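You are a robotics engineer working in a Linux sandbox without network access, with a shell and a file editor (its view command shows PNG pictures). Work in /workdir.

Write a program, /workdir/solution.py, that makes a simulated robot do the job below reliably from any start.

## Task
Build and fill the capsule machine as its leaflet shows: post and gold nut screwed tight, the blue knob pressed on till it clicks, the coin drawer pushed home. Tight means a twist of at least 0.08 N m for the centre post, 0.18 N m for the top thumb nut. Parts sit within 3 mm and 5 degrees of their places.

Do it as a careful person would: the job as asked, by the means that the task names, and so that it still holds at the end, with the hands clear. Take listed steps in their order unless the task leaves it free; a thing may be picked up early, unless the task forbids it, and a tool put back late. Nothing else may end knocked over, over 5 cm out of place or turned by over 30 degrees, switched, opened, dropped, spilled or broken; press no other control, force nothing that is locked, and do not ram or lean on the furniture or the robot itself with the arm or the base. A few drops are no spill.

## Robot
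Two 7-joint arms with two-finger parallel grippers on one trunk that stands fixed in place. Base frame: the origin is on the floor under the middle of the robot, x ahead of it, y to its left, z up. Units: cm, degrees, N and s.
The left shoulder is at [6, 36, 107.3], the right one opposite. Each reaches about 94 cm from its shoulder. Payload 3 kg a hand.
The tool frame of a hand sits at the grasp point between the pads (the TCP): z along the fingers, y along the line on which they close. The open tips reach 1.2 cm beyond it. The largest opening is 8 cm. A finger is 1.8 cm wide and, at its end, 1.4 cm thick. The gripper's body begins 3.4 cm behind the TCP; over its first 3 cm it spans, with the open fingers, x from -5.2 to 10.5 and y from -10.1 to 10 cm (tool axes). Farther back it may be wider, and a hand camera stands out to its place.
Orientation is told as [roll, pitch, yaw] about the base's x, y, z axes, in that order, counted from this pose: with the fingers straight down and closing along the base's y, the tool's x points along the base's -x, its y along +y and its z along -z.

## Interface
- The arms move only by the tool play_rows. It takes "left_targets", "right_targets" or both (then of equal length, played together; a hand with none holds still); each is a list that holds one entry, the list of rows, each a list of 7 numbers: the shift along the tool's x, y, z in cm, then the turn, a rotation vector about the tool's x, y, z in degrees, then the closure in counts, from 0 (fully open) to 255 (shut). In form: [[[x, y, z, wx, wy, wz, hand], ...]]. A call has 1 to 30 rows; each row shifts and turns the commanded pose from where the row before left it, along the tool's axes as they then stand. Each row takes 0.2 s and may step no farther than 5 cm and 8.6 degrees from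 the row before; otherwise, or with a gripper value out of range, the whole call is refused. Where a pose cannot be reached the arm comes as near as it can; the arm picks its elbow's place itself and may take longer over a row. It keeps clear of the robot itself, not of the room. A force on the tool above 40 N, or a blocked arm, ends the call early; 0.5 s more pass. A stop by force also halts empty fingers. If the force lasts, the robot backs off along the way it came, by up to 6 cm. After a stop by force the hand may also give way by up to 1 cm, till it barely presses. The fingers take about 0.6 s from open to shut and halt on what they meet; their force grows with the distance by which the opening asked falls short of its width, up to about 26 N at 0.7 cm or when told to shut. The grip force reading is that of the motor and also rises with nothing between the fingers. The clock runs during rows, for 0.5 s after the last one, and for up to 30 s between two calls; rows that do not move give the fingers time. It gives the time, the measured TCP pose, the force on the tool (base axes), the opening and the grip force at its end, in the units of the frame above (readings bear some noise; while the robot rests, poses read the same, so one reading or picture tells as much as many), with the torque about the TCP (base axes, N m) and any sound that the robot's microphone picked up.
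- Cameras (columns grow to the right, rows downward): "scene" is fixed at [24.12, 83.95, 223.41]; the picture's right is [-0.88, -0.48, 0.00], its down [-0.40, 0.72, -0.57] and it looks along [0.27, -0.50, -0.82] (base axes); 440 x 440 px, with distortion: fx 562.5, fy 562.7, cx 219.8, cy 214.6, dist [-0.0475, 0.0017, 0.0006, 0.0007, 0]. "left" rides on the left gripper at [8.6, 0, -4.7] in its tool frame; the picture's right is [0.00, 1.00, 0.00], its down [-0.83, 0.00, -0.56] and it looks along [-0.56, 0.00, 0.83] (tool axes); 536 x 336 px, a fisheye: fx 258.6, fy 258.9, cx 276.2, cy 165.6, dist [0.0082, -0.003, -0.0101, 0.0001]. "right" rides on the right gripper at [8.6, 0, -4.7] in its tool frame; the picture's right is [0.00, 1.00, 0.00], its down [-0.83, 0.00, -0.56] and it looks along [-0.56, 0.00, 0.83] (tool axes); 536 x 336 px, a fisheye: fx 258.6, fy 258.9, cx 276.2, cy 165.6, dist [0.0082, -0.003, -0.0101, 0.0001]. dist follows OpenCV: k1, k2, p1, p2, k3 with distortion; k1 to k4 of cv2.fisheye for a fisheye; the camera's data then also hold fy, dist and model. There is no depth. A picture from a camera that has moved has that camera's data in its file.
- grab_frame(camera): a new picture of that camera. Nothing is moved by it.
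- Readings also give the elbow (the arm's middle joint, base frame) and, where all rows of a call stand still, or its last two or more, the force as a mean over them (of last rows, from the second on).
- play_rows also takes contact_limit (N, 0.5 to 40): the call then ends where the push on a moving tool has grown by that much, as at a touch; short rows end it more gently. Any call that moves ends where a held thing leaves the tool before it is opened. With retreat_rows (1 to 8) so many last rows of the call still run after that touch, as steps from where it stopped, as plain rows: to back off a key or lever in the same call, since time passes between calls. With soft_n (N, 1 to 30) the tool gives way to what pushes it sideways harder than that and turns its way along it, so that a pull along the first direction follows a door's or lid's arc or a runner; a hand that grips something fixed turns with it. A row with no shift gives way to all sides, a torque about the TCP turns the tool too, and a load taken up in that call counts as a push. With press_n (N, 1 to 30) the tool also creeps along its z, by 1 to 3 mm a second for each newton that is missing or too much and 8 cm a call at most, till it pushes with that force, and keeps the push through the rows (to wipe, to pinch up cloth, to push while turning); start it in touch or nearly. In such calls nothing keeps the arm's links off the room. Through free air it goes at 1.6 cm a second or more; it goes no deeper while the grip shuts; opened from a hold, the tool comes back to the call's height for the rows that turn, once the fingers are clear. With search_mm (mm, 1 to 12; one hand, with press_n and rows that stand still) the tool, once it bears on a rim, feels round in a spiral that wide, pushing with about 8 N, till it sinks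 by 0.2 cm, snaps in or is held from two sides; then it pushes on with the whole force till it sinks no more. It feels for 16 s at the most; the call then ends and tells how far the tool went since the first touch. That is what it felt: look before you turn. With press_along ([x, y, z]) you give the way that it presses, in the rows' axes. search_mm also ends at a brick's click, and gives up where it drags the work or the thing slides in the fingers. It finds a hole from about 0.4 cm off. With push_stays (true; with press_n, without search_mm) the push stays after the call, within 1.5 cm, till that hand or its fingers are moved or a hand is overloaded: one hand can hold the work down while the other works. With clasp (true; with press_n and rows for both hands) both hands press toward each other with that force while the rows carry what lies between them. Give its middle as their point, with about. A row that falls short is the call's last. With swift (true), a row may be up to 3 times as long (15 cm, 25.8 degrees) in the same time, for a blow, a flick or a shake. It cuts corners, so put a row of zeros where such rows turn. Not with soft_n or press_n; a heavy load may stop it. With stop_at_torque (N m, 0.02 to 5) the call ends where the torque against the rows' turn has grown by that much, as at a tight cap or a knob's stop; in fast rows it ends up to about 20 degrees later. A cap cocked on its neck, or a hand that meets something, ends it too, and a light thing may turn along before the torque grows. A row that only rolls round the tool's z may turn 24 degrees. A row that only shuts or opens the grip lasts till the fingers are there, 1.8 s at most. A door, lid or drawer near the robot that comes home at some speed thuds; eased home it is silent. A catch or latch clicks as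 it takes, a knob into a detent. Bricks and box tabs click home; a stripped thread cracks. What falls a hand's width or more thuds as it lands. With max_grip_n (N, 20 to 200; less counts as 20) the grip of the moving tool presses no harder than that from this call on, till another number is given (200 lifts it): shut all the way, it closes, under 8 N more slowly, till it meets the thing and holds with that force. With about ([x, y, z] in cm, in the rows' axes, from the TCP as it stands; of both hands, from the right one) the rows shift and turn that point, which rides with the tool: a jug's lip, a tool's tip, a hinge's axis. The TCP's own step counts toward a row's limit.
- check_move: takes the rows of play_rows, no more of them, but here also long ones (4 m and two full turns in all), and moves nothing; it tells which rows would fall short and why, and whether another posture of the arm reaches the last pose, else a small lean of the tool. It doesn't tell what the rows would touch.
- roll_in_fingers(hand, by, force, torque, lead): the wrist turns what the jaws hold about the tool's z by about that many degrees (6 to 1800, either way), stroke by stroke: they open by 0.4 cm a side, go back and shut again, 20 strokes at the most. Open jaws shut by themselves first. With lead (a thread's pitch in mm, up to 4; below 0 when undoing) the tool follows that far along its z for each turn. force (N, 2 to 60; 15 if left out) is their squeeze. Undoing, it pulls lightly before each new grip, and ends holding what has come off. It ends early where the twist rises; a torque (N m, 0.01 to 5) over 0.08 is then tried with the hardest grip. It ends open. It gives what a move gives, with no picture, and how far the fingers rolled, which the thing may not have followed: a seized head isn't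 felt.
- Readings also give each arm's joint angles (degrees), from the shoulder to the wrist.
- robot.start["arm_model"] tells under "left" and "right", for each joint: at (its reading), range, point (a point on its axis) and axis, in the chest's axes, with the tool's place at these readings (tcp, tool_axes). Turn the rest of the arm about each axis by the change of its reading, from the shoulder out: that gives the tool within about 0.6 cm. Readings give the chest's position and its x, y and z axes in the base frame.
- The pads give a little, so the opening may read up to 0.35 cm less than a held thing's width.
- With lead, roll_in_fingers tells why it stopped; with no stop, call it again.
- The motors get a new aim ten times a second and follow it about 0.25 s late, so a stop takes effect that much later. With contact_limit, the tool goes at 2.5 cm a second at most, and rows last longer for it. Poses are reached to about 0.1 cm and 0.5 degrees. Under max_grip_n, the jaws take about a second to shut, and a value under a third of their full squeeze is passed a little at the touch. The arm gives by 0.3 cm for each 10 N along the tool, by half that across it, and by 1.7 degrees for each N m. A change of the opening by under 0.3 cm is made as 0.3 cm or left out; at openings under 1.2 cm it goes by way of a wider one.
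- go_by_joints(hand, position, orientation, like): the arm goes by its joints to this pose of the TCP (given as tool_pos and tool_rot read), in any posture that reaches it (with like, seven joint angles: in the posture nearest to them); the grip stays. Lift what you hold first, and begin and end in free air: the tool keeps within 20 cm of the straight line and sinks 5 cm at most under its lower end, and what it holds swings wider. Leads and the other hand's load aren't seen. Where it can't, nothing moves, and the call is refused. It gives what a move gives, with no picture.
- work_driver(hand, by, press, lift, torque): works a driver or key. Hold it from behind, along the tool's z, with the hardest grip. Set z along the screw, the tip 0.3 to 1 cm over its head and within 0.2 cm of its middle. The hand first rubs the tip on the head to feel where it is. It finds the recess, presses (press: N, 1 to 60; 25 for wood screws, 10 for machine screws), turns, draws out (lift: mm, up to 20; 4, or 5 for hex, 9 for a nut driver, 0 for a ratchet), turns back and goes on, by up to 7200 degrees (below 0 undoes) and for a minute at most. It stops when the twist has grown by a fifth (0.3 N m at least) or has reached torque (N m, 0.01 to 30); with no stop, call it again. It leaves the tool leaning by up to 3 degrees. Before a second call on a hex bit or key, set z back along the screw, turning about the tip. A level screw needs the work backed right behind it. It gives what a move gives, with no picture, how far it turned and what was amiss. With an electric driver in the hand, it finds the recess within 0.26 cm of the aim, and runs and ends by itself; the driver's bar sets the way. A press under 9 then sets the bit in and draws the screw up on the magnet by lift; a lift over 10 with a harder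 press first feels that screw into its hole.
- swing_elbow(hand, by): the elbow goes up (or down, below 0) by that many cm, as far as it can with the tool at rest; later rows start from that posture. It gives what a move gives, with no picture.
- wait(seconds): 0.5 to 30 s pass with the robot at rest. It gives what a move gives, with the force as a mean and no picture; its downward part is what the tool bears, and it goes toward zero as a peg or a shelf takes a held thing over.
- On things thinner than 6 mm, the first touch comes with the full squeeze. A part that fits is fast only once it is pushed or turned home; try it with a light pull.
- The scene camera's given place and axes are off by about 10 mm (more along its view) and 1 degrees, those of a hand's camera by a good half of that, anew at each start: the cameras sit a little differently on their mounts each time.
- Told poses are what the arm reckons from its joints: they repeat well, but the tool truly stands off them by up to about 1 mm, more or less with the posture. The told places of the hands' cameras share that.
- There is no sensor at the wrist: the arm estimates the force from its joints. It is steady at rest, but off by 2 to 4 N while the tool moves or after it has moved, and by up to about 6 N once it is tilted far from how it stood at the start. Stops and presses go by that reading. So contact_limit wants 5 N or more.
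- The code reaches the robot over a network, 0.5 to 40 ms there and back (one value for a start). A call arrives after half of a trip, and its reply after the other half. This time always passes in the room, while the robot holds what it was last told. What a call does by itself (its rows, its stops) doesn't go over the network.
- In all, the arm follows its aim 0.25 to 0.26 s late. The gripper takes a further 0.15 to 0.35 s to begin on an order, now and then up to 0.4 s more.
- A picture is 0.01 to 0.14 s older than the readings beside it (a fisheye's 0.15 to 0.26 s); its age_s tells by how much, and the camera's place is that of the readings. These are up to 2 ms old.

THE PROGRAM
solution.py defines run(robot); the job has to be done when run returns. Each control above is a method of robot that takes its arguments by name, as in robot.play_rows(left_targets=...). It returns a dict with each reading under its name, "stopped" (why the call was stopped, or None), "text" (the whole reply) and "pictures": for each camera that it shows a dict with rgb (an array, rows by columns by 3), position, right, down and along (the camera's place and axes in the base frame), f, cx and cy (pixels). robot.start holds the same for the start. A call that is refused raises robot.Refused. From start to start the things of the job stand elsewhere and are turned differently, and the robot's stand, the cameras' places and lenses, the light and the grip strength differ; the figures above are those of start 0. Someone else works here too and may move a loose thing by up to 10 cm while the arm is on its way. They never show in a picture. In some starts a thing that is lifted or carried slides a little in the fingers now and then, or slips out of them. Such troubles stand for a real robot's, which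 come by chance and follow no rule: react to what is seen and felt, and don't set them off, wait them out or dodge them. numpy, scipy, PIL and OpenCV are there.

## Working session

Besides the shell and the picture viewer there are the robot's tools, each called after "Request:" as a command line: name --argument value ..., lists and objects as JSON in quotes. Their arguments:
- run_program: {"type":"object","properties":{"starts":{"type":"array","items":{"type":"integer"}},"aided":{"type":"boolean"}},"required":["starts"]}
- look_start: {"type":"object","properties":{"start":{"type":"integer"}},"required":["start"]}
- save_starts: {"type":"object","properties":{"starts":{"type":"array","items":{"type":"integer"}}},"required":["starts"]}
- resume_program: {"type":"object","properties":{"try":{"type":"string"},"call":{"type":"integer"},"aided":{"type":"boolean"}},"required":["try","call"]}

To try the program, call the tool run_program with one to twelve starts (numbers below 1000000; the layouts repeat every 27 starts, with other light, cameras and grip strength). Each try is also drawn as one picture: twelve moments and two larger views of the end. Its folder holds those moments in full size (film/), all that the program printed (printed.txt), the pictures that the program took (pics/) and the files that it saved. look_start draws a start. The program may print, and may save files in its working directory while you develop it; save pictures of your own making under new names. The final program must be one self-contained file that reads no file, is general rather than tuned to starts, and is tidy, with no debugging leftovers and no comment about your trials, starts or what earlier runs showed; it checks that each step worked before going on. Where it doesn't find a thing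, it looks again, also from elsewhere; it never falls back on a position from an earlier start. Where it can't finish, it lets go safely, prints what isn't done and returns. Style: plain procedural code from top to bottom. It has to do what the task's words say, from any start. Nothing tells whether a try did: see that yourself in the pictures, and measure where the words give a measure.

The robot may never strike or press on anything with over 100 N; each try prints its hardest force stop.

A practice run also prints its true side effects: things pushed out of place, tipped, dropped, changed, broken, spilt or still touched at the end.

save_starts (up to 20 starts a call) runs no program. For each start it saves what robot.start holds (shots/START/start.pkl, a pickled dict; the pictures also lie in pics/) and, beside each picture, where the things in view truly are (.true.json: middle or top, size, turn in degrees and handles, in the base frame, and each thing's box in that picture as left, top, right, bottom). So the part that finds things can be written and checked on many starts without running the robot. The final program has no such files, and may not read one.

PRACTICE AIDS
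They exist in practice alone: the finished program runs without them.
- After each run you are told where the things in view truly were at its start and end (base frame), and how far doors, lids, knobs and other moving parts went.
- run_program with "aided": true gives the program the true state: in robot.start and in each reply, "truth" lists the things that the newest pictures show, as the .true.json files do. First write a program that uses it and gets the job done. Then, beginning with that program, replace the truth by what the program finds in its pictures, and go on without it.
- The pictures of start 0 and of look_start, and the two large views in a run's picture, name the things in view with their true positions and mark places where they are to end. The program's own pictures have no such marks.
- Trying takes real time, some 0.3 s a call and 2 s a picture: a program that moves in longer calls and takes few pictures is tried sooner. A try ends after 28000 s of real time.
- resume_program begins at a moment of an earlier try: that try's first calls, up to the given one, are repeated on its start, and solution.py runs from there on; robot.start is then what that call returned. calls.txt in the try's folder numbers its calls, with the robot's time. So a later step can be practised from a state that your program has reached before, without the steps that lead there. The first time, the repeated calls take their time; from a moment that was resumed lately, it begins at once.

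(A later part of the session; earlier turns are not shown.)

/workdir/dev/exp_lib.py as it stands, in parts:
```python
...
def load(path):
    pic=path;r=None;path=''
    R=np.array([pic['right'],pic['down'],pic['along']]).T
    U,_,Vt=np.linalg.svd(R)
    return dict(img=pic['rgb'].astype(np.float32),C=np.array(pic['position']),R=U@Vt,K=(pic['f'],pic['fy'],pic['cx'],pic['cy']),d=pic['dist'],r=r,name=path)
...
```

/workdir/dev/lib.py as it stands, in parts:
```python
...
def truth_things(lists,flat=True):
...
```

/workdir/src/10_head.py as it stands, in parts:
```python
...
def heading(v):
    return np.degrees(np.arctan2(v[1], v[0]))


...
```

View /workdir/runs/014_start0/film.png

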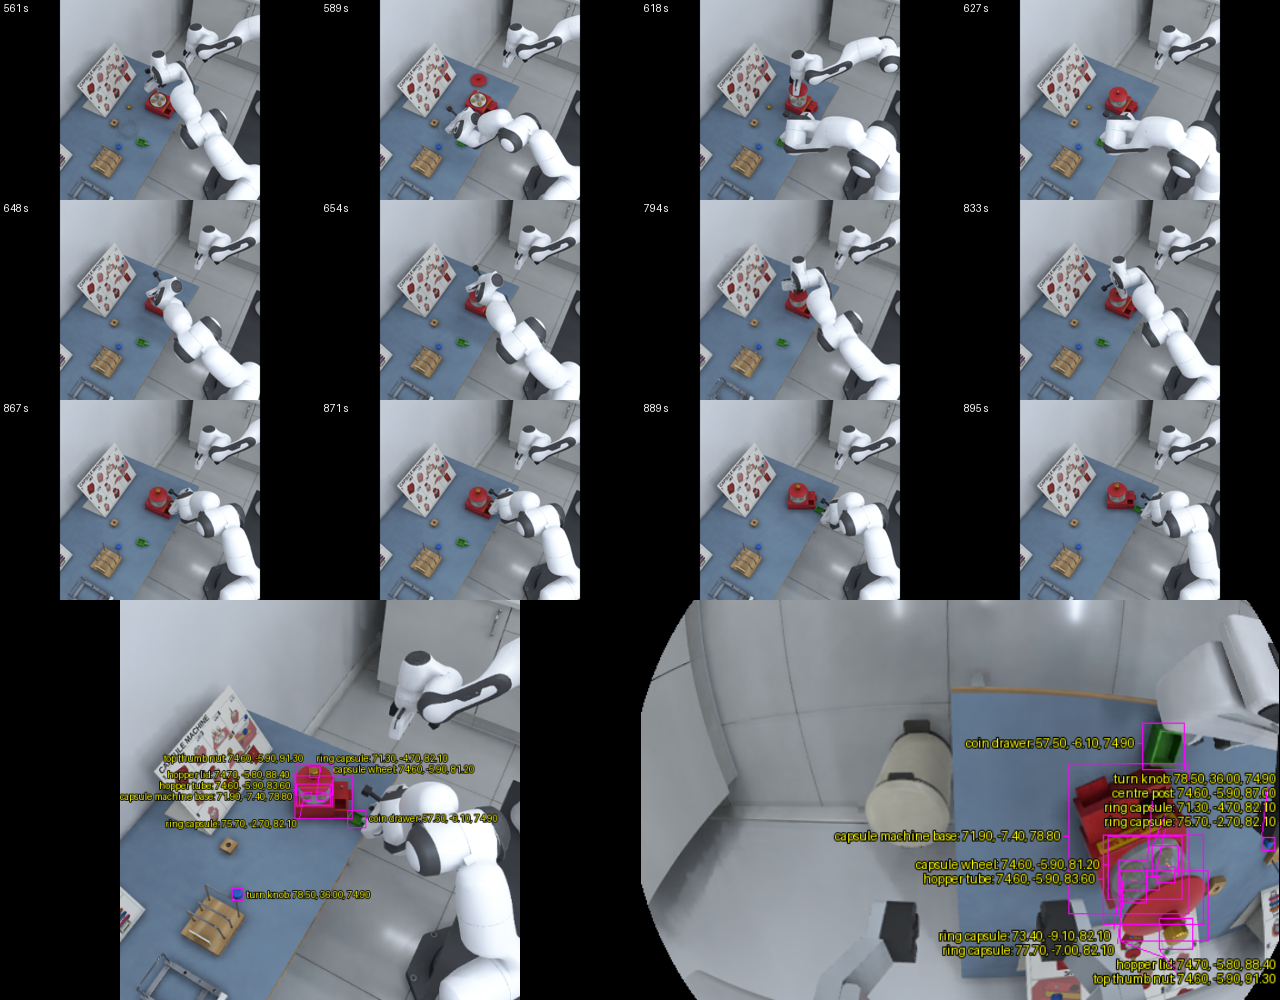

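```bash
cd /workdir && df -h . | tail -1; nproc; for r in 010 011 012 013; do echo == $r; grep -v TRUTH runs/${r}_start0/log.txt 2>/dev/null | cut -c1-200 | sed "s/\['stops so far[^']*'//" | tail -32; done; sed -n '/^def run/,$p' runs/013_start0/solution.py | head -50
```

```text
/dev/vda        252G  1.9G   80G   3% /
2
== 010
roll 60 0.09 t 289.3 [72.17, -3.01, 89.99] [-0.4, 0.1, -109.1] F [-0.5, 2.2, 1.4] M [-0.18, -0.01, 0.07] w 1.25 0.0 , 'fingers rolled: 651.0', 'strokes: 8']
None
roll 60 0.09 t 299.5 [72.1, -3.03, 89.94] [0.1, -0.6, 131.0] F [-0.1, 0.2, 0.1] M [0.17, 0.0, -0.01] w 1.25 0.1 , 'fingers rolled: 120.0', 'strokes: 2']
None
roll 60 0.11 t 321.3 [72.11, -2.94, 89.96] [0.1, -0.3, 130.8] F [-0.9, 0.3, 0.7] M [0.04, -0.08, -0.05] w 1.25 0.1 , 'fingers rolled: 120.0', 'strokes: 2']
None
roll 60 0.13 t 343.4 [72.15, -2.95, 90.01] [0.0, -0.1, 130.5] F [-0.6, 1.8, 0.4] M [-0.14, -0.06, -0.08] w 1.25 0.1 , 'fingers rolled: 120.0', 'strokes: 2']
None
roll 60 0.16 t 359.2 [72.06, -2.89, 90.02] [-0.1, 0.0, 130.5] F [-1.4, 0.7, 0.2] M [-0.01, -0.24, -0.03] w 1.25 0.0 , 'fingers rolled: 120.0', 'strokes: 2']
None
== 011
held + 0.134 +- 0.005
held + 0.099 +- 0.009
held 0.03 stopped in row 3 (left hand): the torque grew by the amount asked; the commanded pose is now the measured one [0.0, 0.1, 169.4] -0.002 +- 0.009
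held 0.05 None [0.0, 0.1, 169.5] -0.135 +- 0.005
held 0.07 stopped in row 3 (left hand): the torque grew by the amount asked; the commanded pose is now the measured one [0.0, -0.1, -172.5] 0.023 +- 0.005
held 0.09 stopped in row 5 (left hand): the torque grew by the amount asked; the commanded pose is now the measured one [0.0, -0.1, -161.9] 0.055 +- 0.008
held 0.12 None [-0.1, -0.1, -161.6] 0.000 +- 0.006
t: 550.1
left_tool_pos: [71.96, -2.96, 90.14]
left_tool_rot: [0.0, 0.0, -170.3]
left_ft_force: [-1.6, 1.1, -0.8]
left_mean force: [-1.62, 1.21, -0.85]
left_moment: [-0.03, -0.13, 0.1]
left_width: 1.25
left_grip_force: 0.2
left_joint angles: [15.4, 54.0, 24.6, 64.8, -21.7, 65.5, -130.4]
left_elbow: [34.0, 24.69, 119.8]
right_tool_pos: [61.98, -28.01, 100.01]
right_tool_rot: [-0.2, -0.1, -0.1]
right_ft_force: [1.7, 0.7, -2.6]
right_mean force: [1.79, 0.64, -2.67]
right_moment: [-0.06, 0.38, -0.03]
right_width: 7.97
right_grip_force: 0.0
right_joint angles: [15.3, 7.5, -7.3, 120.1, 0.9, 52.4, 7.6]
right_elbow: [18.11, -33.81, 137.59]
chest position: [0.02, 0.01, 107.3]
chest axes: [[1.0, 0.0, 0.0], [0.0, 1.0, 0.0], [0.0, 0.0, 1.0]]
stops so far: 3, the hardest at 40 N
fingers rolled: 2.0
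strokes: 2
stopped: the twist at the wrist rose to the torque asked for
== 012
roll 60 0.06 15.6 : 60.0 | strokes: 1 [-0.1, 0.2, 131.7] None
roll 60 0.07 15.3 : 60.0 | strokes: 1 [-0.2, -0.1, 126.9] None
roll 60 0.075 15.9 : 60.0 | strokes: 1 [0.0, -0.1, 128.0] None
roll 60 0.08 14.4 : 60.0 | strokes: 1 [-0.1, 0.0, 129.0] None
roll 60 0.085 15.7 : 60.0 | strokes: 1 [-0.1, -0.1, 130.1] None
roll 60 0.09 14.4 : 60.0 | strokes: 1 [-0.2, 0.0, 131.1] None
roll 60 0.06 24.8 : 60.0 | strokes: 2 [0.0, 0.4, 157.7] None
roll 60 0.07 23.8 : 60.0 | strokes: 3 [0.0, 0.2, 159.7] None
roll 60 0.075 24.1 : 60.0 | strokes: 3 [-0.1, 0.2, 161.6] None
roll 60 0.08 15.3 : 60.0 | strokes: 2 [-0.1, 0.1, 162.6] None
roll 60 0.085 15.1 : 60.0 | strokes: 2 [0.1, 0.3, 163.6] None
roll 60 0.02 2.3 : 0.0 | strokes: 0 | stopped: the jaws are shut, and hold nothing [0.1, 0.3, 163.6] the jaws are shut, and hold nothing
roll 60 0.03 2.0 : 0.0 | strokes: 0 | stopped: the jaws are shut, and hold nothing [0.1, 0.3, 163.6] the jaws are shut, and hold nothing
roll 60 0.05 2.0 : 0.0 | strokes: 0 | stopped: the jaws are shut, and hold nothing [0.1, 0.3, 163.6] the jaws are shut, and hold nothing
roll 60 0.05 2.0 : 0.0 | strokes: 0 | stopped: the jaws are shut, and hold nothing [0.1, 0.3, 163.6] the jaws are shut, and hold nothing
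== 013
 t 566.7 [66.18, 0.15, 94.8] [0.0, 44.9, 155.1] F [-2.6, 3.1, 2.5] M [0.0, -0.2, -0.12] w 4.0 0.0 ]
[44.2, 31.0, -24.7, 106.5, -85.1, -10.4, -87.7]
 t 567.6 [69.57, -1.66, 88.62] [-0.1, 45.0, 155.0] F [-1.3, 2.8, 1.6] M [-0.19, -0.11, -0.07] w 4.0 0.0 ]
 t 571.4 [72.1, -2.85, 85.87] [0.0, 45.0, 155.0] F [-2.2, 2.4, 2.0] M [-0.18, -0.01, -0.15] w 4.0 0.0 ]
[34.9, 49.4, -15.2, 86.8, -85.0, -8.2, -87.0]
open [-0.187  0.007 -0.15 ]
 t 575.5 [72.12, -2.82, 85.87] [0.0, 45.0, 155.0] F [-2.0, 2.7, 2.1] M [-0.16, 0.01, -0.16] w 1.54 26.4 ]
shut [-0.163 -0.003 -0.167]
turned t 580.0 [72.11, -2.82, 85.86] [-0.1, 45.1, 147.3] F [-0.1, 1.8, 2.4] M [-0.12, 0.09, -0.13] w 1.54 26.0 ]
turned [-0.143  0.097 -0.173]
open [-0.137  0.1   -0.187]
open [-0.147  0.097 -0.19 ]
 t 591.2 [72.11, -2.83, 85.87] [-0.1, 45.1, 147.2] F [-0.7, 1.8, 1.7] M [-0.13, 0.11, -0.17] w 1.54 26.1 ]
shut [-0.143  0.11  -0.177]
turned t 595.7 [72.13, -2.84, 85.87] [-0.3, 45.1, 139.1] F [-5.3, 3.9, 1.4] M [-0.16, -0.22, -0.09] w 1.54 26.0 ]
turned [-0.177 -0.23  -0.137]
open [-0.103 -0.147 -0.203]
open [-0.053 -0.063 -0.14 ]
 t 608.6 [72.16, -2.87, 85.82] [-0.3, 45.0, 154.6] F [0.3, 4.5, 2.8] M [-0.06, -0.02, -0.2] w 1.51 25.6 ]
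shut [-0.047 -0.03  -0.15 ]
turned t 612.9 [72.14, -2.92, 85.81] [-0.3, 45.0, 147.2] F [-0.9, 3.5, 1.7] M [-0.05, -0.18, 0.16] w 1.51 25.8 ]
turned [-0.047 -0.12   0.17 ]
open [-0.127 -0.083 -0.123]
open [-0.123 -0.087 -0.127]
 t 624.2 [72.14, -2.91, 85.81] [-0.3, 45.1, 146.5] F [-1.4, 3.1, 0.9] M [-0.14, -0.11, -0.1] w 1.54 25.9 ]
shut [-0.127 -0.09  -0.07 ]
turned t 628.5 [72.14, -3.03, 85.8] [-0.3, 44.7, 139.1] F [-1.6, 0.0, 1.9] M [-0.13, -0.01, 0.2] w 1.54 25.8 ]
turned [-0.093 -0.023  0.1  ]
open [-0.15  -0.07  -0.023]
def run(robot):
    S['robot'] = robot; note(robot.start)
    h='left'
    G['right']=0;grip(h,4.0)
    P=np.array([72.15,-2.9,85.8])
    R=Rz(-25)@rot(0,-45,0)@Rz(180)
    show(move(h,P+[-6,3,9],R),h);log(S['r']['left_joint angles'])
    show(go(h,P-4*R[:,2],R),h);show(go(h,P,R,step=0.5,contact_limit=6),h);snap(h,'a');log(S['r']['left_joint angles'])
    robot.grab_frame(camera='scene')
    for i in range(4):
        log('open',mz(h));show(grip(h,0),h);log('shut',mz(h))
        r=vturn(h,8,4);show(r,h,'turned');log('turned',mz(h));T('centre post','base')
        grip(h,3);log('open',mz(h));
        if i%2: go(h,P,R)
    move(h,P-6*R[:,2],R);move(h,[60,20,100],R)
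```

```bash
cd /workdir && cat > /tmp/a.py <<'E'
exec(open('/workdir/dev/lib.py').read())
import json
for s in range(14):
    L=[json.load(open(f)) for f in glob.glob(f'/workdir/shots/{s}/pics/*.true.json')]
    L=[l if isinstance(l,list) else l.get('things',l) for l in L]
    try:
        T=truth_things(L)
    except Exception as e:
        print(type(L[0]),str(L[0])[:300]);break
    print(s,[(t['kind'],t['p'][:2].round().tolist(),round(heading(t['R'][:,0]))) for t in T if t['kind'] in('base','drawer','knob','post')])
E
python3 /tmp/a.py
```

```text
0 [('base', [78.0, -6.0], 6), ('drawer', [67.0, 27.0], 10), ('post', [90.0, 24.0], -2), ('knob', [78.0, 36.0], 16)]
1 [('base', [80.0, -5.0], -3), ('drawer', [67.0, 27.0], 4), ('post', [78.0, 34.0], -33), ('knob', [61.0, 35.0], 9)]
2 [('base', [79.0, -5.0], 5), ('drawer', [69.0, 24.0], 4), ('post', [77.0, 34.0], 29), ('knob', [58.0, 33.0], -13)]
3 [('base', [76.0, -5.0], 0), ('drawer', [69.0, 24.0], -17), ('post', [89.0, 33.0], 22), ('knob', [73.0, 33.0], -22)]
4 [('base', [78.0, -6.0], -4), ('drawer', [61.0, 26.0], -2), ('post', [78.0, 33.0], -14), ('knob', [72.0, 23.0], 30)]
5 [('base', [76.0, -7.0], -9), ('drawer', [68.0, 27.0], 11), ('post', [83.0, 34.0], -13), ('knob', [60.0, 22.0], 9)]
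6 [('base', [76.0, -7.0], -7), ('drawer', [60.0, 25.0], -5), ('post', [79.0, 33.0], -1), ('knob', [63.0, 34.0], -19)]
7 [('base', [77.0, -6.0], 3), ('drawer', [66.0, 25.0], -23), ('post', [90.0, 30.0], 15), ('knob', [70.0, 37.0], -21)]
8 [('base', [78.0, -5.0], 8), ('drawer', [70.0, 27.0], 0), ('post', [82.0, 34.0], -19), ('knob', [69.0, 35.0], 11)]
9 [('base', [75.0, -5.0], -2), ('drawer', [66.0, 26.0], 11), ('post', [90.0, 37.0], -8), ('knob', [71.0, 34.0], -11)]
10 [('base', [81.0, -6.0], 8), ('drawer', [61.0, 21.0], -3), ('post', [84.0, 34.0], 14), ('knob', [70.0, 27.0], -15)]
11 [('base', [78.0, -5.0], 5), ('drawer', [71.0, 26.0], 12), ('post', [85.0, 36.0], 25), ('knob', [63.0, 30.0], -12)]
12 [('base', [81.0, -5.0], 8), ('drawer', [67.0, 26.0], -9), ('post', [82.0, 32.0], 2), ('knob', [69.0, 35.0], 12)]
13 [('base', [81.0, -5.0], -3), ('drawer', [66.0, 25.0], -6), ('post', [91.0, 28.0], -18), ('knob', [64.0, 34.0], -29)]
```

```bash
cd /workdir && grep -n "roll(" runs/012_start0/solution.py runs/010_start0/solution.py | head; head -12 runs/012_start0/log.txt | cut -c1-250; grep -n "roll" runs/009_start0/log.txt | cut -c1-250 | head -20; tail -40 runs/014_start0/calls.txt | cut -c1-160 | head -12; ls runs/014_start0/pics | head -5
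```

```text
runs/012_start0/solution.py:215:def roll(h,by,f,t,lead=1):
runs/012_start0/solution.py:223:        roll(h,60,60,t)
runs/012_start0/solution.py:226:    for t in (0.02,0.03,0.05,0.05): roll(h,100,60,t)
roll 60 0.06 15.6 : 60.0 | strokes: 1 [-0.1, 0.2, 131.7] None
roll 60 0.07 15.3 : 60.0 | strokes: 1 [-0.2, -0.1, 126.9] None
roll 60 0.075 15.9 : 60.0 | strokes: 1 [0.0, -0.1, 128.0] None
roll 60 0.08 14.4 : 60.0 | strokes: 1 [-0.1, 0.0, 129.0] None
roll 60 0.085 15.7 : 60.0 | strokes: 1 [-0.1, -0.1, 130.1] None
roll 60 0.09 14.4 : 60.0 | strokes: 1 [-0.2, 0.0, 131.1] None
roll 60 0.06 24.8 : 60.0 | strokes: 2 [0.0, 0.4, 157.7] None
roll 60 0.07 23.8 : 60.0 | strokes: 3 [0.0, 0.2, 159.7] None
roll 60 0.075 24.1 : 60.0 | strokes: 3 [-0.1, 0.2, 161.6] None
roll 60 0.08 15.3 : 60.0 | strokes: 2 [-0.1, 0.1, 162.6] None
roll 60 0.085 15.1 : 60.0 | strokes: 2 [0.1, 0.3, 163.6] None
TRUTH [('centre post', [72.1, -2.8, 87.0], -82.0, 0)]
3:roll t 188.1 [72.14, -3.07, 90.04] [-0.2, -0.1, 179.6] F [-0.9, 1.9, 0.6] M [-0.19, -0.05, -0.03] w 1.25 0.0 ['stops so far: 3, the hardest at 40 N', 'fingers rolled: 360.0', 'strokes: 3']
5:roll t 214.9 [72.1, -3.07, 90.0] [-0.4, -0.4, 179.9] F [-0.2, 0.3, 0.1] M [0.05, 0.06, 0.03] w 1.25 0.0 ['stops so far: 3, the hardest at 40 N', 'fingers rolled: 360.0', 'strokes: 3']
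7:roll t 241.9 [72.09, -3.06, 89.87] [-0.6, -0.4, 179.9] F [-0.6, 1.9, 1.1] M [-0.09, -0.11, -0.05] w 1.25 0.1 ['stops so far: 3, the hardest at 40 N', 'fingers rolled: 360.0', 'strokes: 3']
9:roll t 270.8 [72.05, -3.04, 89.86] [-0.5, -0.3, 179.4] F [-0.8, 0.0, 0.8] M [-0.04, -0.01, -0.04] w 1.25 0.1 ['stops so far: 3, the hardest at 40 N', 'fingers rolled: 360.0', 'strokes: 3']
11:roll t 300.0 [72.03, -3.1, 89.87] [-0.5, -0.3, 179.4] F [-0.2, 0.7, -0.6] M [0.04, -0.07, 0.02] w 1.25 0.0 ['stops so far: 3, the hardest at 40 N', 'fingers rolled: 360.0', 'strokes: 3']
13:roll t 338.2 [71.98, -3.07, 89.95] [-0.4, 0.1, -179.8] F [-1.5, 1.2, 0.4] M [-0.1, -0.2, 0.07] w 1.25 0.0 ['stops so far: 3, the hardest at 40 N', 'fingers rolled: 360.0', 'strokes: 5']
37:fingers rolled: 360.0
39:['stopped', 'text', 't', 'left_tool_pos', 'left_tool_rot', 'left_ft_force', 'left_mean force', 'left_moment', 'left_width', 'left_grip_force', 'left_joint angles', 'left_elbow', 'right_tool_pos', 'right_tool_rot', 'right_ft_force', 'right_mean for
310 863.6 s wait
311 863.6 s grab_frame
312 865.5 s play_rows
313 865.5 s grab_frame
314 867.3 s play_rows
315 867.3 s grab_frame
316 869.0 s play_rows
317 869.0 s grab_frame
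318 870.7 s play_rows
319 870.7 s grab_frame
320 872.4 s play_rows
321 873.3 s play_rows
235_scene.json
235_scene.png
241_left.json
241_left.png
246_left.json
```

```bash
cd /workdir && sed -n '/^def run/,$p' runs/009_start0/solution.py | head -40; cut -c1-130 runs/009_start0/log.txt | head -15; sed -n '/^def run/,$p' runs/011_start0/solution.py | tail -12; sed -n '/^def run/,$p' runs/010_start0/solution.py | head -20; cut -c1-100 runs/010_start0/log.txt | head -8
```

```text
def run(robot):
    S['robot'] = robot; note(robot.start)
    G['right']=0;G['left']=175
    move('right',[62,-28,100],rot(0,0,0))
    h='left'
    go(h,[72.2,-3.1,95],rot(0,0,0));show(go(h,[72.2,-3.1,90.0],step=0.5,contact_limit=8),h)
    snap(h,'p0');TT()
    for i in range(6):
        r=show(note(robot.roll_in_fingers(hand=h,by=360,force=15,torque=0.11,lead=1)),h,'roll');TT();snap(h,'q%d'%i)
        if r['stopped']: break
    log(r['text']);log(list(r.keys()))
 t 168.8 [72.24, -3.12, 90.04] [0.1, 0.2, 0.1] F [-0.2, 0.8, 1.2] M [0.0, -0.12, 0.21] w 2.55 0.2 ['stops so far: 3, the hardest a
TRUTH [('capsule machine base', [69.0, -3.0, 78.8], -90.0, 0, [74.0, 83.5]), ('centre post', [72.1, -3.0, 87.3], -90.0, 0, [82.9, 
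roll t 188.1 [72.14, -3.07, 90.04] [-0.2, -0.1, 179.6] F [-0.9, 1.9, 0.6] M [-0.19, -0.05, -0.03] w 1.25 0.0 ['stops so far: 3, th
TRUTH [('capsule machine base', [69.0, -3.0, 78.8], -91.0, 0, [74.0, 83.5]), ('centre post', [72.2, -3.1, 87.2], -84.0, 0, [82.8, 
roll t 214.9 [72.1, -3.07, 90.0] [-0.4, -0.4, 179.9] F [-0.2, 0.3, 0.1] M [0.05, 0.06, 0.03] w 1.25 0.0 ['stops so far: 3, the har
TRUTH [('capsule machine base', [69.0, -3.0, 78.8], -91.0, 0, [74.0, 83.5]), ('centre post', [72.2, -3.1, 87.1], -80.0, 0, [82.7, 
roll t 241.9 [72.09, -3.06, 89.87] [-0.6, -0.4, 179.9] F [-0.6, 1.9, 1.1] M [-0.09, -0.11, -0.05] w 1.25 0.1 ['stops so far: 3, th
TRUTH [('capsule machine base', [69.0, -3.0, 78.8], -91.0, 0, [74.0, 83.5]), ('centre post', [72.1, -3.1, 87.0], -78.0, 0, [82.6, 
roll t 270.8 [72.05, -3.04, 89.86] [-0.5, -0.3, 179.4] F [-0.8, 0.0, 0.8] M [-0.04, -0.01, -0.04] w 1.25 0.1 ['stops so far: 3, th
TRUTH [('capsule machine base', [69.0, -3.0, 78.8], -91.0, 0, [74.0, 83.5]), ('centre post', [72.2, -3.1, 87.0], -83.0, 0, [82.6, 
roll t 300.0 [72.03, -3.1, 89.87] [-0.5, -0.3, 179.4] F [-0.2, 0.7, -0.6] M [0.04, -0.07, 0.02] w 1.25 0.0 ['stops so far: 3, the 
TRUTH [('capsule machine base', [69.0, -3.0, 78.8], -91.0, 0, [74.0, 83.5]), ('centre post', [72.1, -3.1, 87.0], -83.0, 0, [82.6, 
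roll t 338.2 [71.98, -3.07, 89.95] [-0.4, 0.1, -179.8] F [-1.5, 1.2, 0.4] M [-0.1, -0.2, 0.07] w 1.25 0.0 ['stops so far: 3, the h
TRUTH [('capsule machine base', [69.0, -3.1, 78.8], -91.0, 0, [74.0, 83.5]), ('centre post', [72.2, -3.1, 87.0], -83.0, 0, [82.6, 
t: 338.2
    turn(h,15,5);log('free +',mz(h))
    turn(h,-15,5);log('free -',mz(h))
    for t in (0.02,0.05,0.08):
        r=turn(h,20,10,stop_at_torque=t);log('free',t,r['stopped'],r[h+'_tool_rot']);turn(h,-20,2);turn(h,3,1)
    show(grip(h,0),h);log('gripped',mz(h))
    for i in range(2):
        turn(h,10,5);log('held +',mz(h))
    for t in (0.03,0.05,0.07,0.09,0.12):
        grip(h,2);turn(h,-23,2);turn(h,3,1);grip(h,0)
        r=turn(h,20,10,stop_at_torque=t);log('held',t,r['stopped'],r[h+'_tool_rot'],mz(h,6))
    T('centre post')
    r=note(robot.roll_in_fingers(hand=h,by=200,force=60,torque=0.05,lead=1));log(r['text'])
def run(robot):
    S['robot'] = robot; note(robot.start)
    G['right']=0;G['left']=175
    h='left'
    for f,t,b in ((60,0.09,720),(60,0.09,120),(60,0.11,120),(60,0.13,120),(60,0.16,120)):
        r=show(note(robot.roll_in_fingers(hand=h,by=b,force=f,torque=t,lead=1)),h,'roll %s %s'%(f,t));TT();log(r['stopped'])
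roll 60 0.09 t 289.3 [72.17, -3.01, 89.99] [-0.4, 0.1, -109.1] F [-0.5, 2.2, 1.4] M [-0.18, -0.01, 0
TRUTH [('capsule machine base', [69.0, -3.0, 78.8], -91.0, 0, [74.0, 83.5]), ('centre post', [72.2, 
None
roll 60 0.09 t 299.5 [72.1, -3.03, 89.94] [0.1, -0.6, 131.0] F [-0.1, 0.2, 0.1] M [0.17, 0.0, -0.01]
TRUTH [('capsule machine base', [69.0, -3.0, 78.8], -91.0, 0, [74.0, 83.5]), ('centre post', [72.2, 
None
roll 60 0.11 t 321.3 [72.11, -2.94, 89.96] [0.1, -0.3, 130.8] F [-0.9, 0.3, 0.7] M [0.04, -0.08, -0.
TRUTH [('capsule machine base', [69.0, -3.0, 78.8], -90.0, 0, [74.0, 83.5]), ('centre post', [72.1, 
```

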